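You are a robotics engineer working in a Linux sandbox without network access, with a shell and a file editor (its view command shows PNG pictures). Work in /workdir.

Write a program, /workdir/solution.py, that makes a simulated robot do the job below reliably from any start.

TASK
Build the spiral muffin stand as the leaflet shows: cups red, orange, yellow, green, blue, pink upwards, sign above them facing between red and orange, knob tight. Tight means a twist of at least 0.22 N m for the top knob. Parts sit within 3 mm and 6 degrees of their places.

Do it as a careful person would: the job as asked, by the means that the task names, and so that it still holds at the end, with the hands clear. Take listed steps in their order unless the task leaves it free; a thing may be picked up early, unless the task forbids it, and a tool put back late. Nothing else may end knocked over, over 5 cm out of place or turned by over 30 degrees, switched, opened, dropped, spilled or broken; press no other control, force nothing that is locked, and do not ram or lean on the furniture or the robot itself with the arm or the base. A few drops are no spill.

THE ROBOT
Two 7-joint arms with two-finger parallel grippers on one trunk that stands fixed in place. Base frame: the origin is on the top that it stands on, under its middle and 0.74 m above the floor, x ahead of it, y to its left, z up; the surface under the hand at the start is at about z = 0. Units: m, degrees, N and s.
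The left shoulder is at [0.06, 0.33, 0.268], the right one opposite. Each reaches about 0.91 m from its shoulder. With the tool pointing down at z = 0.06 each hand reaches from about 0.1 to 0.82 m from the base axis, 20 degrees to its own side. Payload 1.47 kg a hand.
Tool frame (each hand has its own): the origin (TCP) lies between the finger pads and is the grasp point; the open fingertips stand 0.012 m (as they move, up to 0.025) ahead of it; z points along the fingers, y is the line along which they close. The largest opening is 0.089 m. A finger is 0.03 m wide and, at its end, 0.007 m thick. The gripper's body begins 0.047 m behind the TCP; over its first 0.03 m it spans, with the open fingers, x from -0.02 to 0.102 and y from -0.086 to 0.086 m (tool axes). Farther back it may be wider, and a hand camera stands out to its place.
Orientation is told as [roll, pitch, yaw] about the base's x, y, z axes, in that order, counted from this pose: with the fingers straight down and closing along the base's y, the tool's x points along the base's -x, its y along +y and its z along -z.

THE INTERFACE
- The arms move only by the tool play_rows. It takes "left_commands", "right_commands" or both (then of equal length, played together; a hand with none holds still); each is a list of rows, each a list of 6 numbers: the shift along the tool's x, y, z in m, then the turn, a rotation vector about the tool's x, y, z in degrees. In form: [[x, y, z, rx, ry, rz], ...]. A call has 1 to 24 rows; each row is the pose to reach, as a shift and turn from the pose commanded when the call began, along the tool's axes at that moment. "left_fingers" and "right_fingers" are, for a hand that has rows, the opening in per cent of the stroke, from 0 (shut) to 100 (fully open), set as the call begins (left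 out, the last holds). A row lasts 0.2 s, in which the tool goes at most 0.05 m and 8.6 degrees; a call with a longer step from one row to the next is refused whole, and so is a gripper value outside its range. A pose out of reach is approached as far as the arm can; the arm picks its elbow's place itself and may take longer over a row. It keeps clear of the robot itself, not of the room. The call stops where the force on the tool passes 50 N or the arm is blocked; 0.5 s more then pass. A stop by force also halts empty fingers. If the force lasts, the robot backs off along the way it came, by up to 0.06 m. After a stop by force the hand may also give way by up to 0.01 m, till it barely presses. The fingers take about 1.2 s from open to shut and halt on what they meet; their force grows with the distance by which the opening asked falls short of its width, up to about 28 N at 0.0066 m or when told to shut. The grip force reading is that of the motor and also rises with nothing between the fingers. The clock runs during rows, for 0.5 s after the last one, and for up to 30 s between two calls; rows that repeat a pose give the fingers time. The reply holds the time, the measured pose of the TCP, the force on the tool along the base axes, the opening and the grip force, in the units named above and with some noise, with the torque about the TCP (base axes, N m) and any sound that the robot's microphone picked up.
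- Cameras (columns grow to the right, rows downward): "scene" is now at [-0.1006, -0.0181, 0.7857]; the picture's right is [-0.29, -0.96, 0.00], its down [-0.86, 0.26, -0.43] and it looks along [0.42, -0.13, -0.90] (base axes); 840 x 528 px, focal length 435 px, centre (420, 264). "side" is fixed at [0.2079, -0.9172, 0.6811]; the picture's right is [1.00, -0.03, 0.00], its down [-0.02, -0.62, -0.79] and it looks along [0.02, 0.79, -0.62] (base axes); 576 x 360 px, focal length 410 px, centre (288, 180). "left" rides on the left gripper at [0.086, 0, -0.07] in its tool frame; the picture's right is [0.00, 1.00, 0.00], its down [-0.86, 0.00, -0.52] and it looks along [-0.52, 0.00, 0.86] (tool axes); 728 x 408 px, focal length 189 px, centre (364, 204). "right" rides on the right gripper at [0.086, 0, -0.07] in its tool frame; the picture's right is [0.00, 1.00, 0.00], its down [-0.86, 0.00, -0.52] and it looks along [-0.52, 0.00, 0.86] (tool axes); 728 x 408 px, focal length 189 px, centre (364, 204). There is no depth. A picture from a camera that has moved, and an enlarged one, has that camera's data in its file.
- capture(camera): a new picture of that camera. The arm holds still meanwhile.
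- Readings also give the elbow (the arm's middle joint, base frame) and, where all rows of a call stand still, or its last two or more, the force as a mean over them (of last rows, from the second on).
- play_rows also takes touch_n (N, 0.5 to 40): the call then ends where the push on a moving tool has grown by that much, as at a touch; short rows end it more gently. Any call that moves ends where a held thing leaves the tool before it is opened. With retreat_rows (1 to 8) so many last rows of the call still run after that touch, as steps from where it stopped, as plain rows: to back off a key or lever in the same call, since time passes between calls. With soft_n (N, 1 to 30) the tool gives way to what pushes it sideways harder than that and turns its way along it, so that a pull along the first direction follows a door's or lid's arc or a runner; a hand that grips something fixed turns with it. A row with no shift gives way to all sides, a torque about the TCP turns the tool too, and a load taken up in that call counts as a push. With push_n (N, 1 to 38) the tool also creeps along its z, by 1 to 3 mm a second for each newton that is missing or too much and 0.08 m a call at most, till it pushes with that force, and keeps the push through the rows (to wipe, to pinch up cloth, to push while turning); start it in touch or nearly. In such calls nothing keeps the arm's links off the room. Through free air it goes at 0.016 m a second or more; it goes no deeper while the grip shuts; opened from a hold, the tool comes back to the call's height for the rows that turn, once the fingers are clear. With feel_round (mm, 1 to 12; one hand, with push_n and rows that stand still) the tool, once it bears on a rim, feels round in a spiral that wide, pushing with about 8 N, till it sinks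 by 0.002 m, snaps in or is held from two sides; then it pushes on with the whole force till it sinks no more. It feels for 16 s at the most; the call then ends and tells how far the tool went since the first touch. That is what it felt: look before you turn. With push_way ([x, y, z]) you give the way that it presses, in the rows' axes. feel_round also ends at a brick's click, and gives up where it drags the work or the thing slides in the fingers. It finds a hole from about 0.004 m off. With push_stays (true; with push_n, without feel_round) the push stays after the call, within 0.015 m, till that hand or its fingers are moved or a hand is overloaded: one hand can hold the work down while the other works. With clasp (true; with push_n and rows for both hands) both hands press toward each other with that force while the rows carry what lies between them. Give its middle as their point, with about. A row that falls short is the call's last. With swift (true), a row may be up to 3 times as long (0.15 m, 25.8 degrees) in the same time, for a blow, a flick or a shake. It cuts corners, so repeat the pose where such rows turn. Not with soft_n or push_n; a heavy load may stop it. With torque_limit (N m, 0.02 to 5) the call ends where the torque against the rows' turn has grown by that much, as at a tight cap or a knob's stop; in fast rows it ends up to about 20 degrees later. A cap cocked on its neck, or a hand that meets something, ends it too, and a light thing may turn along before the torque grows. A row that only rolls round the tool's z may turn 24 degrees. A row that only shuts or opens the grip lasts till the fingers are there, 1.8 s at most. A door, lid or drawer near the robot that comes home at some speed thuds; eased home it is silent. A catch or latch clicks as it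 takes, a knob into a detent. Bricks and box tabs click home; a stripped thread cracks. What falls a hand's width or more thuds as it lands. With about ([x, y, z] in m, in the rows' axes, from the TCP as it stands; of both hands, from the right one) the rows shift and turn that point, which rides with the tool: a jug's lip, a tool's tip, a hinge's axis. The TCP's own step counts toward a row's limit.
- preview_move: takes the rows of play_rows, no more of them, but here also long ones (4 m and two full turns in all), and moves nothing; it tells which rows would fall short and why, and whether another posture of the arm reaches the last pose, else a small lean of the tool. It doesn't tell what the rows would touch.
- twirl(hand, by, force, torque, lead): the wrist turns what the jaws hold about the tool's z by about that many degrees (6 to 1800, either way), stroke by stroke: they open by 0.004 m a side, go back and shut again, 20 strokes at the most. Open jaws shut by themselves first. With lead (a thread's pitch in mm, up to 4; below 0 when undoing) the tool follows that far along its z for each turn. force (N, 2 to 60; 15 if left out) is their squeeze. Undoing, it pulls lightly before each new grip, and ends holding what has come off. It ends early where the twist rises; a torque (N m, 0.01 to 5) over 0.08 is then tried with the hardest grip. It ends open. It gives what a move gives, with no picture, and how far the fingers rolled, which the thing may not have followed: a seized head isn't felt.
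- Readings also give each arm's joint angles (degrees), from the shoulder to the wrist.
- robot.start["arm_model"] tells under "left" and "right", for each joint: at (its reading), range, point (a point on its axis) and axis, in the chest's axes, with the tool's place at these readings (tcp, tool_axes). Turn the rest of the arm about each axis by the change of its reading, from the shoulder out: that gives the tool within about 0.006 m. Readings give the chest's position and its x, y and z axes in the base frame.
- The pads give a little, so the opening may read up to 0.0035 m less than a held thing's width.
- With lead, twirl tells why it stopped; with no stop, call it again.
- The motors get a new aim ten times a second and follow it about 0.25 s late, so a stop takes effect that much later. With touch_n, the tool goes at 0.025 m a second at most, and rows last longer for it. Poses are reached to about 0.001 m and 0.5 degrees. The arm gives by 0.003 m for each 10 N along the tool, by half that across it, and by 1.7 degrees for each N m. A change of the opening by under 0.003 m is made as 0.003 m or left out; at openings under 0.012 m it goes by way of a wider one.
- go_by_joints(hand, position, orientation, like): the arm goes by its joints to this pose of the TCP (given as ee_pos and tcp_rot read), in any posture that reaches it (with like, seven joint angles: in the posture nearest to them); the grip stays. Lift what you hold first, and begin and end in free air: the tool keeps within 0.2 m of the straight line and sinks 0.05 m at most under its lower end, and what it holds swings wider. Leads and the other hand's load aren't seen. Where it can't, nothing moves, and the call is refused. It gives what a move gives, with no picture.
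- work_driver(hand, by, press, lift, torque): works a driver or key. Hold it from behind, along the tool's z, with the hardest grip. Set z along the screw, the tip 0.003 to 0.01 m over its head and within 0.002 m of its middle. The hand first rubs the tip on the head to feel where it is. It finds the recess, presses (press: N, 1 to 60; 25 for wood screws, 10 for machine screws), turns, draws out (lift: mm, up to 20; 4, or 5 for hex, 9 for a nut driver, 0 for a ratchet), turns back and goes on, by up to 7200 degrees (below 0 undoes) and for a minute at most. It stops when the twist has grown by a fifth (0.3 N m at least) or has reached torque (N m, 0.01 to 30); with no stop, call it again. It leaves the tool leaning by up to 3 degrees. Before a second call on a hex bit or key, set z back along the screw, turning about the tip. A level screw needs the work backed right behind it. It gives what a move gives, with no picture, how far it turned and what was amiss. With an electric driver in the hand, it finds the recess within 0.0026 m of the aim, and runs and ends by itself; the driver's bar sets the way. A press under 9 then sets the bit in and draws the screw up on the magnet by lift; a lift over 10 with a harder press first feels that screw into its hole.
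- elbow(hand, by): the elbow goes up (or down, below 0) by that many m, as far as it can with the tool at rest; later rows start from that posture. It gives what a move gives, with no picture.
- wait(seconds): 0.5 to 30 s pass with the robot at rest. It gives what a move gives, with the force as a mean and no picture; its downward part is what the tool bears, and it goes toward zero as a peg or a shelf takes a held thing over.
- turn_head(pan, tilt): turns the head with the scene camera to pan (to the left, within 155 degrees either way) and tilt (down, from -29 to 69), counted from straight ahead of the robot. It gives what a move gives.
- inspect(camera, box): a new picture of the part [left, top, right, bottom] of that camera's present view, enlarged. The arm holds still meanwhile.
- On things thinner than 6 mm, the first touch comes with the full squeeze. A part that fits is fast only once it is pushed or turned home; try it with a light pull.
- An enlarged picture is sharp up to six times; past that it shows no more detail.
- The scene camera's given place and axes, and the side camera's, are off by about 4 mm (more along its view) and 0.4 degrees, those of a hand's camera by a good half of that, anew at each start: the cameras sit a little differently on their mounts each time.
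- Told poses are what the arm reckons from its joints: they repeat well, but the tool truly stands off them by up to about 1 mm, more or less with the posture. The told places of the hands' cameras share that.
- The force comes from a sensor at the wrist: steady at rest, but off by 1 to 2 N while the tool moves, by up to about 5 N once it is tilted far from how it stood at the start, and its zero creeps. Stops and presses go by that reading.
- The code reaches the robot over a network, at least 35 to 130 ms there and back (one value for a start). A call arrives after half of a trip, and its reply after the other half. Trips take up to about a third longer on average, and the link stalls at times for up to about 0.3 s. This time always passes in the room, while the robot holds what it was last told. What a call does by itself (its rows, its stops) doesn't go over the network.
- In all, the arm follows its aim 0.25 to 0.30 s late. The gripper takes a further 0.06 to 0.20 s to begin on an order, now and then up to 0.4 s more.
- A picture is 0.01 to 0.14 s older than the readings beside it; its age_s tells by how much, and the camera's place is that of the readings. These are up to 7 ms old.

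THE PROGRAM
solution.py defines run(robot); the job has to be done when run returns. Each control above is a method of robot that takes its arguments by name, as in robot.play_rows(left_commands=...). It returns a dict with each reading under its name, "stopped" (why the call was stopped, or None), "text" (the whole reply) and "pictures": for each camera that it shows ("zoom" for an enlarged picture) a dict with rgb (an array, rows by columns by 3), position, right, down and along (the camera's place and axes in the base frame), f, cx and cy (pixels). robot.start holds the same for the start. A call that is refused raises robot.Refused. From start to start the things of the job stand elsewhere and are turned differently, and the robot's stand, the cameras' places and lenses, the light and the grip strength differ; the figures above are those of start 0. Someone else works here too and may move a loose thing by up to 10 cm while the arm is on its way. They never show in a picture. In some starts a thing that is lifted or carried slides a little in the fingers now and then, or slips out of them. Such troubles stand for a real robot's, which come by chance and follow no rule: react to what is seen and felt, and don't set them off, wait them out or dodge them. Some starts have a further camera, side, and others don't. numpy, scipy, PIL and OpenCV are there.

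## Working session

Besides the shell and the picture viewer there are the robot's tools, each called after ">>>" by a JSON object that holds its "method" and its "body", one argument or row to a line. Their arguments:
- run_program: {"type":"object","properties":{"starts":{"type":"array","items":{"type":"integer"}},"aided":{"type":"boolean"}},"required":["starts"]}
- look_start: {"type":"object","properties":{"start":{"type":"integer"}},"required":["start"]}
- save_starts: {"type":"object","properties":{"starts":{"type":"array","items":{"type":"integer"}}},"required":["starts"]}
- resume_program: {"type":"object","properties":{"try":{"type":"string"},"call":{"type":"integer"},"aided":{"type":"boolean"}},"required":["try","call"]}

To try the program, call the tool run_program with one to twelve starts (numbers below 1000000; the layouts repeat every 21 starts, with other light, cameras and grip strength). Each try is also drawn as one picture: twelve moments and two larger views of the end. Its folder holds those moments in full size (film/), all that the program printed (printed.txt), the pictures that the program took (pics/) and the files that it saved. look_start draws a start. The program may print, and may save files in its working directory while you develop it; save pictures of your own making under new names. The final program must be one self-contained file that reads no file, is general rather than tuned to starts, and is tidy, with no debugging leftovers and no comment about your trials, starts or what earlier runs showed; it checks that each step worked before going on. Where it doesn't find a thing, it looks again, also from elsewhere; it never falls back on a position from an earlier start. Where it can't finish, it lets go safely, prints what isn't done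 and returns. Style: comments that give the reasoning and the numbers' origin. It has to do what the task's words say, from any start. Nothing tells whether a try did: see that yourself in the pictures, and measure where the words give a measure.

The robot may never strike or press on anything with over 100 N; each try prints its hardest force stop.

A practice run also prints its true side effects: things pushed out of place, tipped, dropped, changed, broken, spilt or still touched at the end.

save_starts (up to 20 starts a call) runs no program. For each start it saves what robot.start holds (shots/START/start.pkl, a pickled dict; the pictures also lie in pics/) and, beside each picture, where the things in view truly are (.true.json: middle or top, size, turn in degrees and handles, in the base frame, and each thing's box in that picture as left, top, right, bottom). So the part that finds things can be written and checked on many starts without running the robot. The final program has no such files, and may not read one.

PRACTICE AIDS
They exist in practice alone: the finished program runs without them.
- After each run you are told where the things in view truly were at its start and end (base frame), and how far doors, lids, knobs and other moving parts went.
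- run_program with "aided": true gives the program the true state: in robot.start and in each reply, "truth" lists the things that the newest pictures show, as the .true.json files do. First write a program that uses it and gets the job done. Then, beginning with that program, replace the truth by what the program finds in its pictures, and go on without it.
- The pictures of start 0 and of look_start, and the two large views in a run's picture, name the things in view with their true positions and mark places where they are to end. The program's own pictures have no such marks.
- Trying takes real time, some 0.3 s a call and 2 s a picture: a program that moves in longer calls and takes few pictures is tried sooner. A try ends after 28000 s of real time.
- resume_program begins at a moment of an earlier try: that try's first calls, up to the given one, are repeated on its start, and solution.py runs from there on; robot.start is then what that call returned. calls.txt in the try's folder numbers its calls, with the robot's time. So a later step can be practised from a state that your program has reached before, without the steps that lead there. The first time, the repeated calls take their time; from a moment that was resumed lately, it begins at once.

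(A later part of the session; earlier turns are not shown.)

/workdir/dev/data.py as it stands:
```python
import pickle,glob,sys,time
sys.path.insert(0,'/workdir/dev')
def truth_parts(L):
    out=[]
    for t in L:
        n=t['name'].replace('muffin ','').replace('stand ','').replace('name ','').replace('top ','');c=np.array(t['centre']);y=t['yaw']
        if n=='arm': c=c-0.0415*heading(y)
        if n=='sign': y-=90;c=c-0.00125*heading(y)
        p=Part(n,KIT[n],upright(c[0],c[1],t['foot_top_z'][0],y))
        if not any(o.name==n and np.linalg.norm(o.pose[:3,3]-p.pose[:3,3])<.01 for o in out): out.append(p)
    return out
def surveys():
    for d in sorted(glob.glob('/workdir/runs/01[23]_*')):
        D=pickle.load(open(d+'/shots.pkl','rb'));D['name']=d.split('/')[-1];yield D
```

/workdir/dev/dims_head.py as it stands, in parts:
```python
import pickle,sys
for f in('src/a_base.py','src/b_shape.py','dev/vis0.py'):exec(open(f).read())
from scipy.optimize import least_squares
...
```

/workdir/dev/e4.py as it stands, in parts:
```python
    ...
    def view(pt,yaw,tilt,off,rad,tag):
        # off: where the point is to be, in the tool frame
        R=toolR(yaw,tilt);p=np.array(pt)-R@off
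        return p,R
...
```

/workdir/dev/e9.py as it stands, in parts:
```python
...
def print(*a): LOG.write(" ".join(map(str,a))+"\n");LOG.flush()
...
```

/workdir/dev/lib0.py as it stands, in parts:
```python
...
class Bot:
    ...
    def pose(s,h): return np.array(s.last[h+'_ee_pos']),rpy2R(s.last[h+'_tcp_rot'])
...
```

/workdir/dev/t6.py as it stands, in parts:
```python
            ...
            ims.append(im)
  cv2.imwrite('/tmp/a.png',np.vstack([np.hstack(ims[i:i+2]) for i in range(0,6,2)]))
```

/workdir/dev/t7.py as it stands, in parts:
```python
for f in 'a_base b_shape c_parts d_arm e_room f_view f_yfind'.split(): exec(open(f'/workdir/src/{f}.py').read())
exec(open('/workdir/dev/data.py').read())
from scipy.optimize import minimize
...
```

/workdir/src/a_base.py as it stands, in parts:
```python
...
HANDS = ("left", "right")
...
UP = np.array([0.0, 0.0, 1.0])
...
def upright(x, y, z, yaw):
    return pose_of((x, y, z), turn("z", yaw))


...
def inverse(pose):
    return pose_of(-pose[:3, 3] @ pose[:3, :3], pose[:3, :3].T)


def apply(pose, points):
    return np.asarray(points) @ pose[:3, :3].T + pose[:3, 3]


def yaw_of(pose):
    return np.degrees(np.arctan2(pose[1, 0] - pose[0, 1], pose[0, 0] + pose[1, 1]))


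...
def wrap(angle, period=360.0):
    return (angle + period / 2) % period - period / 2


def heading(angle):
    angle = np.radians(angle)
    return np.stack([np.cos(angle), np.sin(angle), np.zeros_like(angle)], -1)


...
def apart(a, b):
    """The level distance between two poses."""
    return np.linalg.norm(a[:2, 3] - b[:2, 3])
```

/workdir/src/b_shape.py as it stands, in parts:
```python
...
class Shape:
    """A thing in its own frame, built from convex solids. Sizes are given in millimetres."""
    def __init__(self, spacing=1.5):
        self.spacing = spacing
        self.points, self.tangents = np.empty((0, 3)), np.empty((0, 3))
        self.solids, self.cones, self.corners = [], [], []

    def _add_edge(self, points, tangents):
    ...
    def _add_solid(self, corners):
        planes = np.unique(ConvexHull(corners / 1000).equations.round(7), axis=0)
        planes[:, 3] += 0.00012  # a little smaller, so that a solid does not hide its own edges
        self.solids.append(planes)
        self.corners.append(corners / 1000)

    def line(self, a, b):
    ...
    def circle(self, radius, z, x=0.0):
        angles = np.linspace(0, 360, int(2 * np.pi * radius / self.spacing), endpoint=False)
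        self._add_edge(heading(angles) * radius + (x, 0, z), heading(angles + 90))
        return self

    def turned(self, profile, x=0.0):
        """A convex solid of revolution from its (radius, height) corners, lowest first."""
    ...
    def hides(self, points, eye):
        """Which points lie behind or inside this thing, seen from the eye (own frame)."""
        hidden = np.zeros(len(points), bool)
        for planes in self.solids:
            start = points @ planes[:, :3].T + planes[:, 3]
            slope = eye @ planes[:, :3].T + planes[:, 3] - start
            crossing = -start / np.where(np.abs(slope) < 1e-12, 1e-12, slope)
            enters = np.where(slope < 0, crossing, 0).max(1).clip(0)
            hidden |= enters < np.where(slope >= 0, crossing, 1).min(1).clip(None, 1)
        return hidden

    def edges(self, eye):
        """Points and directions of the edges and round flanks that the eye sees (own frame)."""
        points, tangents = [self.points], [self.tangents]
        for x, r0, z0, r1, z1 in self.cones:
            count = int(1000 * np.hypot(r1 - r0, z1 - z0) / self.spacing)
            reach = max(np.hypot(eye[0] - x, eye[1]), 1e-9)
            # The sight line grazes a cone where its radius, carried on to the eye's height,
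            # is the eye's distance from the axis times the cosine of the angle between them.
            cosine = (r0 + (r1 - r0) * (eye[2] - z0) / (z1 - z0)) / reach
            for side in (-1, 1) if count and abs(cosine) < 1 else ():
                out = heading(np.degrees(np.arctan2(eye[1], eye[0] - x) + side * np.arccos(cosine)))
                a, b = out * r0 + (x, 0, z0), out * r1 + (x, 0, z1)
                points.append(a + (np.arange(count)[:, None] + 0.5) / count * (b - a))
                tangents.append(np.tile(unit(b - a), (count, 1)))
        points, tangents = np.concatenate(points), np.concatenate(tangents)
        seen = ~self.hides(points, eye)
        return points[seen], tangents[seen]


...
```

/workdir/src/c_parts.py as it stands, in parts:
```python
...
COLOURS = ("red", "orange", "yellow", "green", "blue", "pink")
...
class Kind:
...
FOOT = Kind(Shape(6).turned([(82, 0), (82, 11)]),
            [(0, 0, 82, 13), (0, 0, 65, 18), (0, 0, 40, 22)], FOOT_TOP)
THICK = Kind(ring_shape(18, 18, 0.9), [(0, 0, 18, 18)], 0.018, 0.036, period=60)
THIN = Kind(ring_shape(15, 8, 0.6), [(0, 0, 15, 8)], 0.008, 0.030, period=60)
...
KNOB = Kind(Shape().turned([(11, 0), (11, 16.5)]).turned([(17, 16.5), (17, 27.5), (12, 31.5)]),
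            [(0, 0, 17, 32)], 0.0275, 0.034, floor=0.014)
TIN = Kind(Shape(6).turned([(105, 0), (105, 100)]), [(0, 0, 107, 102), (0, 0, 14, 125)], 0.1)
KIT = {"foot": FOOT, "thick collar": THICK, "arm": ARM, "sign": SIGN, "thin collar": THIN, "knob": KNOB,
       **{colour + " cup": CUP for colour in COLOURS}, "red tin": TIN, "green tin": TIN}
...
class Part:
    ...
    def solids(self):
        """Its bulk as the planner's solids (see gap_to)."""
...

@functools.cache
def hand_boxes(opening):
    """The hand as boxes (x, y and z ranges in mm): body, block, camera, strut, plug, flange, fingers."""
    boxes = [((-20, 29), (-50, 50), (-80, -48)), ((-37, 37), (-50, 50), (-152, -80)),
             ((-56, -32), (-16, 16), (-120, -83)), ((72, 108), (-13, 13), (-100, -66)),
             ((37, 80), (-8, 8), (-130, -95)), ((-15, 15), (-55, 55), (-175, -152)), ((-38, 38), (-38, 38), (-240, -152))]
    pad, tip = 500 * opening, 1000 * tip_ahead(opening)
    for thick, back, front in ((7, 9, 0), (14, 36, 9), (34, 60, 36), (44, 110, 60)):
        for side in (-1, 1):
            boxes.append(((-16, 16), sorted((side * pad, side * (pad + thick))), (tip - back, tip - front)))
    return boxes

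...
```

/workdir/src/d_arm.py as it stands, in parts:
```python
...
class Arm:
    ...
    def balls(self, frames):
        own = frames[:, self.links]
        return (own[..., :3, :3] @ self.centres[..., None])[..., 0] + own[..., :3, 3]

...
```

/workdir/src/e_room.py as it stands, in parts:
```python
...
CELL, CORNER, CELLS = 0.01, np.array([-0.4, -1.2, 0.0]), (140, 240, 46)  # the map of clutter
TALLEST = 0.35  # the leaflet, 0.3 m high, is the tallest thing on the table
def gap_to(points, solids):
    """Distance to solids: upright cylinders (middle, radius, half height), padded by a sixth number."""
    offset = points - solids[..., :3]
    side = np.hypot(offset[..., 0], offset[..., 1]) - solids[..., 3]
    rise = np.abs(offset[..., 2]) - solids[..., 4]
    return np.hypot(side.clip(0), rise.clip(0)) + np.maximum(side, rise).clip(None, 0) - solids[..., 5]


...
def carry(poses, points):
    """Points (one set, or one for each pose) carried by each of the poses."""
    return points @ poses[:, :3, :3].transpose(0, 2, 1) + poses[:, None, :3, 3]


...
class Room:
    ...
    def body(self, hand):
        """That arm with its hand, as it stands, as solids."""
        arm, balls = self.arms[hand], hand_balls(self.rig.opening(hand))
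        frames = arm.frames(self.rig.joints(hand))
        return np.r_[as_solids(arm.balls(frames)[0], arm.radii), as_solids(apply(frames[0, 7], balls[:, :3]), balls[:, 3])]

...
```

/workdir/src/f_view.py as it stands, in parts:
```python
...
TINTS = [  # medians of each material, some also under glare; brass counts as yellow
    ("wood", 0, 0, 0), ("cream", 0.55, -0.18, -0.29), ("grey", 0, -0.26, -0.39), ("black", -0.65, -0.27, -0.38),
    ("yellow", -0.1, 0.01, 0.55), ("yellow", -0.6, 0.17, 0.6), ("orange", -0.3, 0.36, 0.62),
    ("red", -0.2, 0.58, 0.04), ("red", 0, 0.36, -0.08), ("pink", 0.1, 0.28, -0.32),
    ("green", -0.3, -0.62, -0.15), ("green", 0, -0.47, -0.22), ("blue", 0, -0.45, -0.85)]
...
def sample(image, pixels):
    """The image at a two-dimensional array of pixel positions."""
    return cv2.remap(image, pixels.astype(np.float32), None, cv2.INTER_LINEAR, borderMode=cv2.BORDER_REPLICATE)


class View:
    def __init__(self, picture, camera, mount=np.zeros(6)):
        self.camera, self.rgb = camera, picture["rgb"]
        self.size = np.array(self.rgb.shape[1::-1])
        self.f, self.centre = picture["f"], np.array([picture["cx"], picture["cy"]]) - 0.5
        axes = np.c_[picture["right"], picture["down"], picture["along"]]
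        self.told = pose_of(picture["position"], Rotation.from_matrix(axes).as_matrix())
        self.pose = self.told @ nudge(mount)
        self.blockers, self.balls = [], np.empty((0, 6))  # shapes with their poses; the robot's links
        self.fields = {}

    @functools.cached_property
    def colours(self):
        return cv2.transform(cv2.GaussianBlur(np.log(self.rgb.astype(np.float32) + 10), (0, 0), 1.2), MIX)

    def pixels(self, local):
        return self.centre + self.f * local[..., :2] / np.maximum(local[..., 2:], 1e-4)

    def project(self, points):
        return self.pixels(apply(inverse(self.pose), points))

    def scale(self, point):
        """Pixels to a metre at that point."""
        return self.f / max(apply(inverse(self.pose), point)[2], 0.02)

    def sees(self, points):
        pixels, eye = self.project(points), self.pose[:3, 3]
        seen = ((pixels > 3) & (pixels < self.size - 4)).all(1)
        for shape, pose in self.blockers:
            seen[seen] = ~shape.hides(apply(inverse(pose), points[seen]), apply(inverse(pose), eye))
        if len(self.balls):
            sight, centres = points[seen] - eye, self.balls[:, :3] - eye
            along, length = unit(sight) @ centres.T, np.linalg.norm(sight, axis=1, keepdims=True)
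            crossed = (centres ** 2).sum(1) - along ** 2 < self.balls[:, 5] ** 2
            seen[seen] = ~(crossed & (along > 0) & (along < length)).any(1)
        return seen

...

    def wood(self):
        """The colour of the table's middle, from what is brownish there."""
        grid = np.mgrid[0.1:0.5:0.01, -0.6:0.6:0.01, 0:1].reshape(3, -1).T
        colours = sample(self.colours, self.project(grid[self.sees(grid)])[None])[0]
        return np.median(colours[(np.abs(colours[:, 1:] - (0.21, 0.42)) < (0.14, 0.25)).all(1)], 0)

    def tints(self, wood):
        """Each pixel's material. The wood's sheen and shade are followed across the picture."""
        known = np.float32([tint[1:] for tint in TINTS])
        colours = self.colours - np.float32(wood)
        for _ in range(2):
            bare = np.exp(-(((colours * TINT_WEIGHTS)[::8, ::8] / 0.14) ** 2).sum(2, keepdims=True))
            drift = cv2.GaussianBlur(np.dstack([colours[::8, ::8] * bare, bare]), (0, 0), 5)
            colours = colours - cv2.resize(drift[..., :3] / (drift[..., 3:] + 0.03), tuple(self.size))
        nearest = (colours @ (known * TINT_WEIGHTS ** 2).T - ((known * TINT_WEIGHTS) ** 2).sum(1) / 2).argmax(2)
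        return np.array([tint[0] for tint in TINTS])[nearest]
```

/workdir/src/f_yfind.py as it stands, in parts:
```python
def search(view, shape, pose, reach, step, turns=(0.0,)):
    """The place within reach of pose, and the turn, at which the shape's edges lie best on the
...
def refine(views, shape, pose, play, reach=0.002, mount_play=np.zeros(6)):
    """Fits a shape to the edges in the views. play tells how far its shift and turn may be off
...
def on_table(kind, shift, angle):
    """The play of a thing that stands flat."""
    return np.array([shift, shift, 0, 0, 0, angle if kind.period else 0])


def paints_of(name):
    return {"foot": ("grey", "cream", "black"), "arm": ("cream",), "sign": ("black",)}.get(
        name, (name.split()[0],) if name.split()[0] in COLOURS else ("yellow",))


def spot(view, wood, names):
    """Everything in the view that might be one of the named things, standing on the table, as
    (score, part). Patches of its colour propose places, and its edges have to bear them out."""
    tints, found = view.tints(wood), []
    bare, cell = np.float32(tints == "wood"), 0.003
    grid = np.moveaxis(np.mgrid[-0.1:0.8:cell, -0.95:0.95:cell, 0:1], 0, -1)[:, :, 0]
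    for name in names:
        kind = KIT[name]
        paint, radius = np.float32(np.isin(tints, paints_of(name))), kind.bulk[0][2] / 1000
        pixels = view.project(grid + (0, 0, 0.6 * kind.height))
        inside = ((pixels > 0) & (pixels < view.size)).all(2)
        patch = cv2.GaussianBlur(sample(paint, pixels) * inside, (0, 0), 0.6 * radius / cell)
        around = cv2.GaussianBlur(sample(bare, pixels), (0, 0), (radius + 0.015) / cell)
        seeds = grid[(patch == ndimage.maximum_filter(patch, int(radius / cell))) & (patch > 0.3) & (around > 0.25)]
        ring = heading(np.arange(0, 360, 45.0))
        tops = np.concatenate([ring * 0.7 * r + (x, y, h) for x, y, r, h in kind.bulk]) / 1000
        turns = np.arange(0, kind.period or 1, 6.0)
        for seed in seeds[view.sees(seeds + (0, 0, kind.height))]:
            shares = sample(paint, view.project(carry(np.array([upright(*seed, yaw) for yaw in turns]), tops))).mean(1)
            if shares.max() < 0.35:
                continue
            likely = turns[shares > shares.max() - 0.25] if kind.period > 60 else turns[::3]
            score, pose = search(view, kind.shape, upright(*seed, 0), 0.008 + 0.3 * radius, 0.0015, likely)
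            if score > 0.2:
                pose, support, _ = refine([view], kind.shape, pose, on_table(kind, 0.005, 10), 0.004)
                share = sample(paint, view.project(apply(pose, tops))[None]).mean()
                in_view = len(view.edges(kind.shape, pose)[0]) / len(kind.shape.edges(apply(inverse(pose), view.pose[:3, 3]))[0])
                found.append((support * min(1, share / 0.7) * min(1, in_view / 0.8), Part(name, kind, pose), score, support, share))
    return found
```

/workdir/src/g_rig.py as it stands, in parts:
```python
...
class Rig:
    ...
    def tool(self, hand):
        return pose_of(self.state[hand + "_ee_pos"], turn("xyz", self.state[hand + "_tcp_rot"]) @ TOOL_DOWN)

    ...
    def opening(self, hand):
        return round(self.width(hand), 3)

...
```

```bash
cd /workdir && python - <<'EOF'
import re
p='src/b_shape.py';s=open(p).read()
s=s.replace('''        self.solids, self.cones, self.corners = [], [], []
''','''        self.planes, self.firsts = np.empty((0, 4)), []  # all solids' faces, and each solid's first
        self.cones = []
''')
s=s.replace('''        self.solids.append(planes)
        self.corners.append(corners / 1000)
''','''        self.firsts.append(len(self.planes))
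        self.planes = np.r_[self.planes, planes]
''')
a=s.index('        hidden = np.zeros(len(points), bool)');b=s.index('    def edges(self, eye)')
s=s[:a]+'''        start = self.planes[:, :3] @ points.T + self.planes[:, 3:]
        slope = (self.planes @ np.r_[eye, 1])[:, None] - start
        crossing = -start / np.where(np.abs(slope) < 1e-12, 1e-12, slope)
        enters = np.maximum.reduceat(np.where(slope < 0, crossing, 0), self.firsts)
        leaves = np.minimum.reduceat(np.where(slope >= 0, crossing, 1), self.firsts)
        return (enters.clip(0) < leaves.clip(None, 1)).any(0)

'''+s[b:]
open(p,'w').write(s)
p='src/c_parts.py';s=open(p).read()
s=s.replace("TIN = Kind(Shape(6).turned([(105, 0), (105, 100)]), [(0, 0, 107, 102), (0, 0, 14, 125)], 0.1)","TIN = Kind(Shape(6).turned([(99, 0), (99, 86)]), [(0, 0, 103, 92), (0, 0, 16, 115)], 0.086)")
s=s.replace('''@functools.cache
def hand_balls(opening):''','''@functools.cache
def hand_shape(opening):
    """What of the hand can stand in its own camera's view: the body and the fingers."""
    shape, boxes = Shape(50), hand_boxes(opening)
    for box in boxes[:1] + boxes[-8:]:
        shape.box(*box)
    return shape


@functools.cache
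def hand_balls(opening):''')
open(p,'w').write(s)
EOF
cat > dev/load.py <<'EOF'
import glob as _g
for _f in sorted(_g.glob('/workdir/src/*.py')): exec(compile(open(_f).read(),_f,'exec'))
exec(open('/workdir/dev/data.py').read())
def draw(view,shape,pose,im=None,col=(0,255,0),k=1):
    im=cv2.resize(view.rgb[...,::-1],None,fx=k,fy=k,interpolation=cv2.INTER_CUBIC) if im is None else im
    for u in (view.edges(shape,pose)[1]+.5)*k-.5: cv2.circle(im,(int(round(u[0]*4)),int(round(u[1]*4))),3,col,-1,cv2.LINE_AA,2)
    return im
def tile(ims,c,w=None,out='/tmp/a.png'):
    w=w or ims[0].shape[1];h=int(w*ims[0].shape[0]/ims[0].shape[1]);ims=[cv2.resize(i,(w,h),interpolation=cv2.INTER_AREA) for i in ims]
    while len(ims)%c: ims.append(ims[0]*0)
    cv2.imwrite(out,np.vstack([np.hstack(ims[i:i+c]) for i in range(0,len(ims),c)]))
class FakeRobot:
    def __init__(s,start): s.start=start
def replay(D):
    """views of a recorded survey, with the robot as blocker"""
    rig=Rig(FakeRobot(D['start']));room=Room(rig);V=[]
    for s in D['shots']:
        rig.state.update(s['state']);v=View(s['pic'],s['cam']);v.tag=s['tag']
        v.balls=np.concatenate([room.trunk]+[room.body(h)[:len(rig.arms[h].radii) if h==s['cam'] else None] for h in HANDS])
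        v.balls=v.balls[np.linalg.norm(v.balls[:,:3]-v.pose[:3,3],axis=1)>v.balls[:,5]+0.03]
        if s['cam'] in HANDS: v.blockers=[(hand_shape(rig.opening(s['cam'])),rig.tool(s['cam']))]
        V.append(v)
    return rig,room,V
EOF
cat > dev/t8.py <<'EOF'
exec(open('/workdir/dev/load.py').read())
import collections
R=collections.defaultdict(list)
for D in list(surveys())[int(sys.argv[1])::2]:
    rig,room,V=replay(D);T=truth_parts(D['truth']);wood={};t=time.time();out=[]
    for i,v in enumerate(V):
        if v.camera not in wood: wood[v.camera]=v.wood()
        if v.tag in('firstz','sidez','first','side'):
            for f in spot(v,wood[v.camera],list(KIT)):
                p=f[1];near=min(T,key=lambda q:apart(q.pose,p.pose));d=apart(near.pose,p.pose)
                out.append((D['name'],i,v.tag,v.camera,p.name,near.name if d<0.015 else '-',d,wrap(yaw_of(p.pose)-yaw_of(near.pose),p.kind.period or 1),f[0],*f[2:],*p.pose[:2,3]))
    print(D['name'],len(out),time.time()-t,flush=True);R[D['name']]=out
pickle.dump(dict(R),open(f'/tmp/spot{sys.argv[1]}.pkl','wb'))
EOF
export OMP_NUM_THREADS=1 OPENBLAS_NUM_THREADS=1; (python dev/t8.py 0 & python dev/t8.py 1; wait)
```

```text
012_start22 294 14.930036783218384
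012_start33 347 20.963924884796143
013_start105 324 16.955803871154785
013_start107 288 15.134656429290771
013_start108 326 19.22566533088684
013_start109 361 22.77523708343506
013_start111 293 13.060807704925537
013_start112 340 20.159250497817993
013_start113 305 16.753238677978516
013_start114 325 18.974342584609985
013_start115 316 17.644577741622925
013_start119 333 18.68105936050415
013_start121 309 18.417224884033203
013_start124 323 17.172791957855225
```

```bash
cd /workdir && cat > dev/t9.py <<'EOF'
import pickle,numpy as np,collections
R={**pickle.load(open('/tmp/spot0.pkl','rb')),**pickle.load(open('/tmp/spot1.pkl','rb'))}
G=collections.defaultdict(list)
for rows in R.values():
    for r in rows:
        z='zoom' if r[2].endswith('z') else 'wide'
        n=lambda s:'cup' if s.endswith('cup') and 'yellow' not in s else s
        ok=r[4]==r[5] and (r[4] not in('arm','sign') or abs(r[7])<20)
        G[(n(r[4]),'OK' if ok else n(r[5]),z)].append(r[8])
for k in sorted(G):
    a=np.array(G[k])
    if k[1]=='OK' or a.max()>.4: print('%-34s'%' '.join(k),len(a),np.percentile(a,[5,25,50,75,95,100]).round(2))
EOF
python dev/t9.py
```

```text
arm - wide                         932 [0.19 0.44 0.59 0.72 0.83 0.92]
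arm - zoom                         417 [0.18 0.39 0.53 0.63 0.7  0.8 ]
arm OK wide                        401 [0.78 0.89 0.91 0.93 0.96 0.99]
arm OK zoom                        265 [0.58 0.82 0.91 0.94 0.96 0.98]
arm arm wide                       2 [0.74 0.77 0.82 0.86 0.89 0.9 ]
arm arm zoom                       5 [0.19 0.21 0.23 0.25 0.39 0.42]
cup - wide                         7 [0.25 0.26 0.3  0.34 0.4  0.43]
cup OK wide                        317 [0.84 0.93 0.98 1.   1.   1.  ]
cup OK zoom                        171 [0.85 0.93 0.99 1.   1.   1.  ]
foot - wide                        34 [0.24 0.35 0.44 0.49 0.57 0.59]
foot - zoom                        17 [0.19 0.26 0.31 0.37 0.51 0.54]
foot OK wide                       68 [0.88 0.93 0.98 0.99 0.99 0.99]
foot OK zoom                       57 [0.83 0.87 0.89 0.95 0.98 0.98]
green tin - wide                   59 [0.76 0.92 0.94 0.96 0.98 0.99]
green tin - zoom                   28 [0.82 0.88 0.92 0.95 0.96 0.99]
knob - wide                        91 [0.35 0.68 0.9  0.93 0.95 0.98]
knob - zoom                        66 [0.44 0.53 0.7  0.76 0.81 0.88]
knob OK wide                       4 [0.89 0.89 0.91 0.93 0.96 0.96]
knob OK zoom                       3 [0.66 0.7  0.74 0.77 0.79 0.8 ]
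knob thick collar wide             51 [0.62 0.75 0.81 0.86 0.94 0.95]
knob thick collar zoom             38 [0.63 0.67 0.7  0.72 0.74 0.75]
knob thin collar wide              49 [0.29 0.36 0.47 0.58 0.85 0.87]
knob thin collar zoom              29 [0.33 0.43 0.47 0.5  0.62 0.66]
knob yellow cup wide               57 [0.47 0.53 0.58 0.61 0.7  0.85]
knob yellow cup zoom               28 [0.42 0.49 0.51 0.58 0.64 0.68]
red tin - wide                     57 [0.57 0.91 0.94 0.96 0.97 0.98]
red tin - zoom                     28 [0.66 0.81 0.88 0.92 0.95 0.97]
sign - wide                        51 [0.05 0.09 0.17 0.28 0.6  0.75]
sign - zoom                        11 [0.11 0.14 0.28 0.42 0.58 0.7 ]
sign OK wide                       56 [0.26 0.33 0.48 0.64 0.81 0.91]
sign OK zoom                       38 [0.51 0.61 0.71 0.8  0.87 0.92]
sign sign wide                     5 [0.15 0.16 0.46 0.46 0.61 0.65]
thick collar - wide                79 [0.51 0.72 0.79 0.85 0.9  0.93]
thick collar - zoom                49 [0.45 0.66 0.74 0.79 0.9  0.91]
thick collar OK wide               61 [0.62 0.83 0.96 0.99 1.   1.  ]
thick collar OK zoom               41 [0.77 0.94 0.97 0.99 1.   1.  ]
thick collar knob wide             5 [0.5  0.73 0.85 0.85 0.86 0.86]
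thick collar knob zoom             3 [0.7  0.73 0.76 0.77 0.79 0.79]
thick collar thin collar wide      58 [0.4  0.47 0.54 0.62 0.88 0.97]
thick collar thin collar zoom      42 [0.34 0.4  0.45 0.53 0.58 0.62]
thick collar yellow cup wide       57 [0.46 0.57 0.62 0.65 0.79 0.93]
thick collar yellow cup zoom       35 [0.38 0.45 0.52 0.57 0.65 0.68]
thin collar - wide                 91 [0.49 0.7  0.78 0.83 0.87 0.91]
thin collar - zoom                 59 [0.36 0.51 0.6  0.66 0.7  0.78]
thin collar OK wide                65 [0.61 0.8  0.85 0.91 0.99 0.99]
thin collar OK zoom                45 [0.85 0.92 0.96 0.99 0.99 0.99]
thin collar knob wide              3 [0.6  0.71 0.85 0.85 0.85 0.86]
thin collar knob zoom              2 [0.69 0.7  0.72 0.73 0.74 0.75]
thin collar thick collar wide      60 [0.62 0.74 0.82 0.88 0.99 0.99]
thin collar thick collar zoom      41 [0.32 0.4  0.53 0.62 0.77 0.89]
thin collar yellow cup wide        41 [0.38 0.45 0.52 0.61 0.76 0.82]
thin collar yellow cup zoom        26 [0.29 0.39 0.45 0.53 0.58 0.64]
yellow cup - wide                  33 [0.28 0.33 0.36 0.4  0.52 0.9 ]
yellow cup - zoom                  15 [0.24 0.27 0.3  0.31 0.38 0.44]
yellow cup OK wide                 61 [0.79 0.89 0.95 1.   1.   1.  ]
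yellow cup OK zoom                 36 [0.55 0.91 0.97 1.   1.   1.  ]
yellow cup knob wide               1 [0.42 0.42 0.42 0.42 0.42 0.42]
yellow cup thick collar wide       17 [0.21 0.24 0.3  0.37 0.45 0.47]
```

```bash
cd /workdir && python - <<'EOF'
p='src/f_yfind.py';s=open(p).read()
a=s.index('def spot(')
s=s[:a]+'''def likeness(view, tints, part):
    """How well the view bears a part out, up to 1: its edges lie on the picture's, its outline
    is filled with its colour, bare table lies round it, and it is dark where it has a hole."""
    kind, pose = part.kind, part.pose
    edges = search(view, kind.shape, pose, 0, 0.0015)[0]
    corners = view.project(apply(pose, kind.shape.points))
    pixels = np.mgrid[tuple(slice(low, high, 40j) for low, high in zip(corners.min(0), corners.max(0)))].reshape(2, -1).T
    return edges


def spot(view, wood, names):
    """Everything in the view that might be one of the named things, standing on the table, as
    (score, part). Patches of its colour propose places, and its edges have to bear them out."""
    tints, found = view.tints(wood), []
    bare, cell = np.float32(tints == "wood"), 0.003
    grid = np.moveaxis(np.mgrid[-0.1:0.8:cell, -0.95:0.95:cell, 0:1], 0, -1)[:, :, 0]
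    ring = heading(np.arange(0, 360, 30.0))
    for name in names:
        kind = KIT[name]
        paint, radius = np.float32(np.isin(tints, paints_of(name))), kind.bulk[0][2] / 1000
        pixels = view.project(grid + (0, 0, 0.6 * kind.height))
        inside = ((pixels > 0) & (pixels < view.size)).all(2)
        patch = cv2.GaussianBlur(sample(paint, pixels) * inside, (0, 0), 0.6 * radius / cell)
        around = cv2.GaussianBlur(sample(bare, pixels), (0, 0), (radius + 0.015) / cell)
        seeds = grid[(patch == ndimage.maximum_filter(patch, int(radius / cell))) & (patch > 0.3) & (around > 0.25)]
        tops = np.concatenate([ring * 0.7 * r + (x, y, h) for x, y, r, h in kind.bulk]) / 1000
        margin = np.concatenate([ring * (r + 9) + (x, y, 0) for x, y, r, h in kind.bulk]) / 1000
        margin = margin[gap_to(margin[:, None], Part(name, kind, np.eye(4)).solids()).min(1) > 0.007]
        turns = np.arange(0, kind.period or 1, 6.0)
        for seed in seeds[view.sees(seeds + (0, 0, kind.height))]:
            poses = np.array([upright(*seed, yaw) for yaw in turns])
            shares = sample(paint, view.project(carry(poses, tops))).mean(1) * sample(bare, view.project(carry(poses, margin))).mean(1)
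            if shares.max() < 0.2:
                continue
            likely = turns[shares > shares.max() - 0.2] if kind.period > 60 else turns[::3]
            score, pose = search(view, kind.shape, upright(*seed, 0), 0.008 + 0.3 * radius, 0.0015, likely)
            if score > 0.2:
                pose, support, _ = refine([view], kind.shape, pose, on_table(kind, 0.005, 10), 0.004)
                score = search(view, kind.shape, pose, 0, 0.0015)[0]
                share = sample(paint, view.project(apply(pose, tops))[None]).mean()
                eye = apply(inverse(pose), view.pose[:3, 3])
                free = apply(pose, margin[~kind.shape.hides(margin, eye)])
                free = free[view.sees(free)]
                clear = sample(bare, view.project(free)[None]).mean() if len(free) else 0
                in_view = len(view.edges(kind.shape, pose)[0]) / len(kind.shape.edges(eye)[0])
                light = [sample(view.colours, view.project(apply(pose, ring * r + (0, 0, kind.height)))[None])[0, :, 0] for r in (0.003, 0.0115)]
                found.append((score, Part(name, kind, pose), support, share, clear, in_view, np.median(light[1]) - np.median(light[0]), view.scale(pose[:3, 3])))
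    return found
'''
open(p,'w').write(s)
EOF
export OMP_NUM_THREADS=1 OPENBLAS_NUM_THREADS=1; (python dev/t8.py 0 & python dev/t8.py 1; wait) | tail -2
cat > dev/t9.py <<'EOF'
import pickle,numpy as np,collections
R={**pickle.load(open('/tmp/spot0.pkl','rb')),**pickle.load(open('/tmp/spot1.pkl','rb'))}
G=collections.defaultdict(list)
for rows in R.values():
    K=[r for r in rows if r[4] in('knob','thick collar','thin collar') and r[5]=='-' and r[10]>.7 and r[11]>.7]
    kp=np.median([r[-2:] for r in K],0) if K else np.zeros(2)
    for r in rows:
        z='zoom' if r[2].endswith('z') else 'wide'
        if z=='wide' or r[12]<.8: continue
        tn=r[5]
        if tn=='-' and np.linalg.norm(kp-r[-2:])<.02: tn='knob'
        n=lambda s:'cup' if s.endswith('cup') and 'yellow' not in s else s
        ok=r[4]==tn and (r[4] not in('arm','sign') or abs(r[7])<20)
        G[(n(r[4]),'OK' if ok else n(tn))].append(r[8:14])
for k in sorted(G):
    a=np.array(G[k])
    print('%-28s%4d'%(' '.join(k),len(a)),*[' %s '%n+' '.join('%5.2f'%x for x in np.percentile(a[:,i],[2,50,98])) for n,i in(('dir',0),('sup',1),('paint',2),('clear',3),('hole',5))])
EOF
python dev/t9.py
```

```text
013_start119 319 19.275160312652588
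013_start124 317 15.865626573562622
arm -                        319  dir  0.20  0.38  0.62  sup  0.39  0.59  0.72  paint  0.26  0.79  0.95  clear  0.48  0.92  1.00  hole -0.48 -0.08  0.21
arm OK                       240  dir  0.31  0.77  0.84  sup  0.57  0.92  0.97  paint  0.72  1.00  1.00  clear  0.89  1.00  1.00  hole -0.44  1.34  1.91
cup OK                       165  dir  0.80  0.92  0.97  sup  0.84  0.99  1.00  paint  0.88  1.00  1.00  clear  0.76  0.91  1.00  hole -0.12 -0.05 -0.03
foot -                         2  dir  0.20  0.24  0.28  sup  0.27  0.29  0.32  paint  1.00  1.00  1.00  clear  0.15  0.20  0.25  hole -0.01 -0.00  0.00
foot OK                       56  dir  0.75  0.81  0.87  sup  0.81  0.89  0.98  paint  0.97  1.00  1.00  clear  0.84  1.00  1.00  hole  0.11  0.27  0.69
green tin -                   21  dir  0.78  0.83  0.85  sup  0.85  0.94  0.98  paint  0.82  0.83  0.88  clear  0.85  0.92  1.00  hole -0.53 -0.23  0.60
knob -                        18  dir  0.35  0.57  0.71  sup  0.36  0.52  0.71  paint  0.75  0.96  1.00  clear  0.74  1.00  1.00  hole -0.08  0.43  1.15
knob OK                       45  dir  0.57  0.71  0.77  sup  0.53  0.74  0.85  paint  0.87  1.00  1.00  clear  0.85  1.00  1.00  hole -0.35 -0.02  0.09
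knob thick collar             36  dir  0.64  0.74  0.83  sup  0.63  0.70  0.75  paint  0.99  1.00  1.00  clear  0.87  1.00  1.00  hole  0.73  1.13  1.90
knob thin collar              30  dir  0.53  0.63  0.73  sup  0.32  0.47  0.64  paint  0.58  0.81  0.99  clear  0.78  1.00  1.00  hole  0.24  0.53  1.09
knob yellow cup                7  dir  0.35  0.37  0.46  sup  0.43  0.60  0.68  paint  0.91  1.00  1.00  clear  0.66  0.78  0.98  hole -0.13 -0.08 -0.05
red tin -                     17  dir  0.78  0.83  0.85  sup  0.80  0.91  0.96  paint  0.80  0.83  0.85  clear  0.71  1.00  1.00  hole -0.64 -0.53  0.55
sign -                         3  dir  0.28  0.34  0.35  sup  0.47  0.66  0.67  paint  0.11  0.44  0.48  clear  0.83  0.88  0.93  hole -0.04  0.24  0.38
sign OK                       35  dir  0.55  0.65  0.73  sup  0.77  0.87  0.93  paint  0.38  0.59  0.72  clear  0.95  1.00  1.00  hole  0.92  1.09  1.60
sign sign                      1  dir  0.49  0.49  0.49  sup  0.72  0.72  0.72  paint  0.33  0.33  0.33  clear  0.82  0.82  0.82  hole  0.93  0.93  0.93
thick collar -                 2  dir  0.58  0.61  0.65  sup  0.50  0.51  0.52  paint  0.98  0.99  1.00  clear  1.00  1.00  1.00  hole  0.36  0.50  0.65
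thick collar OK               38  dir  0.81  0.87  0.93  sup  0.88  0.97  1.00  paint  1.00  1.00  1.00  clear  0.90  1.00  1.00  hole  0.73  1.14  1.89
thick collar knob             44  dir  0.58  0.71  0.79  sup  0.56  0.75  0.91  paint  1.00  1.00  1.00  clear  0.90  1.00  1.00  hole -0.33  0.00  0.09
thick collar thin collar      41  dir  0.46  0.62  0.71  sup  0.33  0.46  0.61  paint  0.65  0.95  1.00  clear  0.83  1.00  1.00  hole  0.31  0.55  1.11
thick collar yellow cup        3  dir  0.41  0.45  0.46  sup  0.55  0.63  0.67  paint  0.87  1.00  1.00  clear  0.67  0.76  0.88  hole -0.13 -0.11 -0.09
thin collar -                  1  dir  0.60  0.60  0.60  sup  0.63  0.63  0.63  paint  1.00  1.00  1.00  clear  0.92  0.92  0.92  hole  0.01  0.01  0.01
thin collar OK                43  dir  0.77  0.84  0.89  sup  0.85  0.96  0.99  paint  1.00  1.00  1.00  clear  1.00  1.00  1.00  hole  0.34  0.61  1.14
thin collar knob              44  dir  0.48  0.58  0.65  sup  0.51  0.63  0.75  paint  1.00  1.00  1.00  clear  0.74  0.98  1.00  hole -0.45  0.01  0.11
thin collar thick collar      39  dir  0.60  0.69  0.79  sup  0.28  0.53  0.82  paint  0.92  1.00  1.00  clear  0.68  0.97  1.00  hole -0.20  1.14  1.89
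thin collar yellow cup         2  dir  0.33  0.36  0.40  sup  0.59  0.61  0.63  paint  1.00  1.00  1.00  clear  0.67  0.69  0.70  hole -0.03 -0.03 -0.03
yellow cup -                  15  dir  0.20  0.31  0.40  sup  0.30  0.47  0.59  paint  0.25  0.42  0.51  clear  0.67  1.00  1.00  hole -0.15 -0.00  0.14
yellow cup OK                 31  dir  0.86  0.92  0.94  sup  0.86  0.99  1.00  paint  0.97  1.00  1.00  clear  0.76  0.90  1.00  hole -0.12 -0.06 -0.05
yellow cup knob               37  dir  0.23  0.29  0.34  sup  0.35  0.47  0.57  paint  0.30  0.41  0.50  clear  0.89  1.00  1.00  hole -0.20  0.03  0.22
yellow cup thick collar       20  dir  0.27  0.32  0.38  sup  0.29  0.44  0.54  paint  0.33  0.41  0.48  clear  0.82  1.00  1.00  hole -0.60 -0.12  0.26
yellow cup thin collar         5  dir  0.16  0.23  0.27  sup  0.40  0.44  0.57  paint  0.25  0.25  0.33  clear  0.87  1.00  1.00  hole -0.05  0.02  0.16
```

```bash
cd /workdir && python - <<'EOF'
p='src/f_view.py';s=open(p).read()
s=s.replace('''    def __init__(self, picture, camera, mount=np.zeros(6)):
        self.camera, self.rgb = camera, picture["rgb"]
''','''    def __init__(self, picture, camera, mount=np.zeros(6), wood=None):
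        self.camera, self.rgb = camera, picture["rgb"]
''')
s=s.replace('''        self.fields = {}

''','''        self.fields = {}
        self.wood = self.find_wood() if wood is None else wood

''',1)
s=s.replace("    def wood(self):","    def find_wood(self):")
s=s.replace('''    def tints(self, wood):
''','''    @functools.cached_property
    def tints(self):
''')
s=s.replace("colours = self.colours - np.float32(wood)","colours = self.colours - self.wood")
s=s.replace('''        return np.array([tint[0] for tint in TINTS])[nearest]
''','''        return nearest.astype(np.uint8)

    def painted(self, paints, points):
        """For a two-dimensional array of points: 1 where the picture shows one of these materials."""
        table = np.float32([tint[0] in paints for tint in TINTS])
        pixels = self.project(points).round().astype(int)
        inside = ((pixels >= 0) & (pixels < self.size)).all(-1)
        columns, rows = np.moveaxis(pixels.clip(0, self.size - 1), -1, 0)
        return table[self.tints[rows, columns]] * inside

    def shows(self, part):
        """The share of the part that is in view."""
        return self.sees(apply(part.pose, part.kind.shape.points[::5])).mean()
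''')
s=s.replace("For a two-dimensional array of points: 1 where","For each point: 1 where")
open(p,'w').write(s)

p='src/f_yfind.py';s=open(p).read()
a=s.index('def paints_of(')
s=s[:a]+'''def paints_of(name):
    """The materials that a thing shows; glare makes dark things look paler."""
    special = {"foot": ("grey", "cream", "black"), "arm": ("cream",), "sign": ("black", "grey")}
    return special.get(name, (name.split()[0],) if name.split()[0] in COLOURS else ("yellow",))


RING = heading(np.arange(0, 360, 30.0))


@functools.cache
def probes_of(kind):
    """Points on a kind's top, and points on the table 9 mm outside it."""
    tops = np.concatenate([RING * 0.7 * r + (x, y, h) for x, y, r, h in kind.bulk]) / 1000
    margin = np.concatenate([RING * (r + 9) + (x, y, 0) for x, y, r, _ in kind.bulk]) / 1000
    return tops, margin[gap_to(margin[:, None], Part("", kind, np.eye(4)).solids()).min(1) > 0.007]


def likeness(view, part):
    """How well a view bears out a part on the table: its edges lie on the picture's, it has its
    colour, and bare table lies round it. True parts score 0.6 to 0.95."""
    kind, pose, (tops, margin) = part.kind, part.pose, probes_of(part.kind)
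    margin = apply(pose, margin[~kind.shape.hides(margin, apply(inverse(pose), view.pose[:3, 3]))])
    bare = view.painted(["wood"], margin[view.sees(margin)])
    shares = view.painted(paints_of(part.name), apply(pose, tops)).mean(), bare.sum() / (len(bare) + 1), view.shows(part)
    score = search(view, kind.shape, pose, 0, 0.0015)[0] * np.prod(np.minimum(1, np.divide(shares, (0.6, 0.65, 0.8))))
    if kind in (THICK, THIN, KNOB):
        # The brass parts differ most in the hole, which is a third darker than the rim or more.
        middle, rim = (np.median(sample(view.colours, view.project(apply(pose, RING * r + kind.height * UP))[None])[0, :, 0])
                       for r in (0.003, 0.0115))
        score *= 1 if (rim - middle > 0.2) == (kind is not KNOB) else 0.5
    return score


def spot(view, name):
    """All that might be the named thing, standing on the table, as (score, part). Patches of its
    colour propose places, and its edges settle them."""
    kind, paints, cell, found = KIT[name], paints_of(name), 0.003, []
    radius, (tops, margin) = kind.bulk[0][2] / 1000, probes_of(kind)
    grid = np.moveaxis(np.mgrid[-0.1:0.8:cell, -0.95:0.95:cell, 0:1], 0, -1)[:, :, 0]
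    patch = cv2.GaussianBlur(view.painted(paints, grid + 0.6 * kind.height * UP), (0, 0), 0.6 * radius / cell)
    seeds = grid[(patch == ndimage.maximum_filter(patch, int(radius / cell))) & (patch > 0.3)]
    turns = np.arange(0, kind.period or 1, 6.0 if kind.period > 60 else 20.0)
    for seed in seeds[view.sees(seeds + kind.height * UP)]:
        poses = np.array([upright(*seed, yaw) for yaw in turns])
        shares = view.painted(paints, carry(poses, tops)).mean(1) * view.painted(["wood"], carry(poses, margin)).mean(1)
        if shares.max() > 0.2:
            score, pose = search(view, kind.shape, upright(*seed, 0), 0.008 + 0.3 * radius, 0.0015,
                                 turns[shares > shares.max() - 0.2])
            if score > 0.25:
                part = Part(name, kind, refine([view], kind.shape, pose, on_table(kind, 0.005, 10), 0.004)[0])
                found.append((likeness(view, part), part))
    return found


def take_stock(views, names):
    """Finds the named things (a name may repeat) on the table; those not seen are left out.
    All views that show a place vote on it, and the likeliest thing takes it."""
    ranked, found, names = [], [], list(names)
    for name in sorted(set(names)):
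        sightings = [spot(view, name) for view in views]
        for score, part in itertools.chain(*sightings):
            votes = [max([vote for vote, other in seen if apart(other.pose, part.pose) < 0.015], default=0)
                     for view, seen in zip(views, sightings) if view.shows(part) > 0.8]
            ranked.append((np.mean(votes + [score]), part))
    for score, part in sorted(ranked, key=lambda pair: -pair[0]):
        overlaps = any(gap_to(part.solids()[:, None, :3], other.solids()).min() < 0.002 for other in found)
        if score > 0.45 and part.name in names and not overlaps:
            found.append(part)
            names.remove(part.name)
    return found


def map_clutter(views, parts):
    """The heights of what is not known by its shape: wherever no view shows bare table, something
    as tall as the leaflet may stand. A wall runs right behind the table; at its ends the arms may
    overhang it by 0.2 m."""
    grid = np.moveaxis(np.mgrid[:CELLS[0], :CELLS[1], :1], 0, -1)[:, :, 0] * CELL + CORNER + (CELL / 2, CELL / 2, 0)
    bare, seen = np.zeros((2,) + CELLS[:2], bool)
    large = [(part.kind.shape, part.pose) for part in parts if part.kind in (TIN, FOOT)]
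    for view in views:
        shown = view.sees(grid.reshape(-1, 3), large).reshape(seen.shape)
        bare |= ndimage.binary_opening(shown & (view.painted(["wood"], grid) > 0), np.ones((2, 2)))
        seen |= shown
    for part in parts:
        bare |= gap_to(grid[:, :, None], part.solids()).min(2) < 0.015
    x, y = grid[:, 0, 0], grid[0, :, 1]
    along = y[bare[(x > 0) & (x < 0.5)].sum(0) > 15]  # the table: rows and columns with 0.15 m of wood
    depth = x[bare[:, (y > along[0]) & (y < along[-1])].sum(1) > 15][-1]
    on_it = (x > 0)[:, None] & (y > along[0] + 0.03) & (y < along[-1] - 0.03)
    heights = TALLEST * ndimage.binary_opening(seen & ~bare & on_it, np.ones((5, 5)))
    heights[x > depth] = heights[:, (y < along[0] - 0.2) | (y > along[-1] + 0.2)] = np.inf
    return heights
'''
open(p,'w').write(s)
p='src/f_view.py';s=open(p).read()
s=s.replace("    def sees(self, points):","    def sees(self, points, blockers=()):").replace("for shape, pose in self.blockers:","for shape, pose in [*self.blockers, *blockers]:")
open(p,'w').write(s)
p='dev/load.py';s=open(p).read()
s=s.replace("v=View(s['pic'],s['cam']);","v=View(s['pic'],s['cam'],wood=rig.lenses[s['cam']].wood);")
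open(p,'w').write(s)
EOF
cat > dev/t10.py <<'EOF'
exec(open('/workdir/dev/load.py').read())
NAMES=list(KIT)+['arm']*5;ims=[]
for D in list(surveys())[int(sys.argv[1])::2]:
    rig,room,V=replay(D);T=truth_parts(D['truth']);row=[]
    for tags in(('firstz',),('firstz','sidez')):
        t=time.time();P=take_stock([v for v in V if v.tag in tags],NAMES if len(tags)>1 else [n for n in NAMES if 'tin' not in n]);t1=time.time()-t
        if len(tags)==1: P+=take_stock([v for v in V if v.tag=='first'],['red tin','green tin'])
        miss=list(NAMES);[miss.remove(p.name) for p in P];E=[];bad=[]
        for p in P:
            c=[q for q in T if q.name==p.name]
            if c:
                q=min(c,key=lambda q:apart(q.pose,p.pose));e=(apart(q.pose,p.pose)*1000,abs(wrap(yaw_of(p.pose)-yaw_of(q.pose),p.kind.period or 1e-9)));E.append(e)
                if e[0]>10 or (e[1]>8 and p.kind.period>60): bad.append((p.name,np.round(e)))
        t=time.time();H=map_clutter([v for v in V if v.tag=='first' or (v.tag=='side' and len(tags)>1)],P)
        print(D['name'],tags,'miss',miss,'bad',bad,'err',np.mean(E,0).round(1),'%.1f %.1fs'%(t1,time.time()-t),flush=True)
        im=cv2.resize(np.uint8(255-np.minimum(H,.7)*300),None,fx=2,fy=2,interpolation=0);im=np.dstack([im]*3)
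        for p in P:
            for s in p.solids(): cv2.circle(im,tuple(((s[:2]-CORNER[:2])*200)[::-1].astype(int).tolist()),int(s[3]*200),(0,0,255),1)
        ims.append(im[::-1,::-1])
tile(ims,4,out=f'/tmp/a{sys.argv[1]}.png')
EOF
export OMP_NUM_THREADS=1 OPENBLAS_NUM_THREADS=1; (python dev/t10.py 0 & python dev/t10.py 1; wait)
```

```text
012_start33 ('firstz',) miss ['arm'] bad [] err [2.1 0.4] 5.9 0.3s
012_start33 ('firstz', 'sidez') miss ['arm'] bad [('arm', array([ 85., 179.]))] err [ 8.1 12.3] 31.4 0.5s
013_start107 ('firstz',) miss ['arm'] bad [('arm', array([ 84., 179.]))] err [ 7.6 12.4] 5.1 0.3s
013_start107 ('firstz', 'sidez') miss [] bad [] err [2.3 0.4] 12.4 0.4s
013_start109 ('firstz',) miss [] bad [] err [3.5 0.5] 4.7 0.4s
013_start109 ('firstz', 'sidez') miss [] bad [] err [3.1 0.5] 34.6 0.5s
013_start112 ('firstz',) miss ['sign'] bad [('arm', array([ 85., 180.])), ('arm', array([ 81., 179.]))] err [13.7 24.6] 4.8 0.3s
012_start22 ('firstz',) miss ['blue cup', 'arm'] bad [('sign', array([11.,  0.])), ('arm', array([ 90., 179.]))] err [12.1 13.5] 104.7 0.2s
013_start112 ('firstz', 'sidez') miss [] bad [('arm', array([ 85., 180.]))] err [ 8.6 12. ] 20.6 0.4s
013_start114 ('firstz',) miss [] bad [] err [5.1 0.4] 4.0 0.3s
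013_start114 ('firstz', 'sidez') miss [] bad [] err [4.  0.3] 14.6 0.4s
013_start119 ('firstz',) miss [] bad [] err [3.2 1.3] 5.1 0.3s
013_start119 ('firstz', 'sidez') miss [] bad [] err [2.7 0.8] 18.6 0.5s
013_start124 ('firstz',) miss [] bad [] err [5.7 0.4] 3.6 0.3s
012_start22 ('firstz', 'sidez') miss ['arm', 'arm'] bad [] err [4.1 0.6] 104.8 0.4s
013_start105 ('firstz',) miss ['arm'] bad [] err [4.2 0.6] 3.8 0.3s
013_start105 ('firstz', 'sidez') miss ['arm'] bad [] err [3.1 0.6] 10.3 0.4s
013_start108 ('firstz',) miss ['sign', 'arm'] bad [] err [2.  0.5] 26.1 0.3s
013_start108 ('firstz', 'sidez') miss [] bad [('arm', array([ 86., 179.]))] err [ 7.  11.7] 61.4 0.5s
013_start111 ('firstz',) miss [] bad [('arm', array([ 80., 178.])), ('arm', array([ 93., 180.]))] err [14.8 23. ] 56.7 0.4s
013_start124 ('firstz', 'sidez') miss [] bad [] err [3.8 0.4] 226.9 0.5s
013_start111 ('firstz', 'sidez') miss [] bad [] err [4.2 0.6] 72.5 0.5s
013_start113 ('firstz',) miss [] bad [('arm', array([ 87., 178.]))] err [ 8.6 10.8] 8.2 0.3s
013_start113 ('firstz', 'sidez') miss [] bad [('arm', array([ 83., 180.]))] err [ 7.7 10.9] 30.1 0.5s
013_start115 ('firstz',) miss ['arm'] bad [('arm', array([ 86., 179.]))] err [ 7.8 12.5] 24.0 0.4s
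013_start115 ('firstz', 'sidez') miss ['arm'] bad [] err [2.6 0.6] 53.7 0.4s
013_start121 ('firstz',) miss [] bad [] err [2.2 0.7] 7.8 0.3s
Still running in the background as job /tmp/bash_jobs.1000/52edc6022c8b (pid 2755).
```

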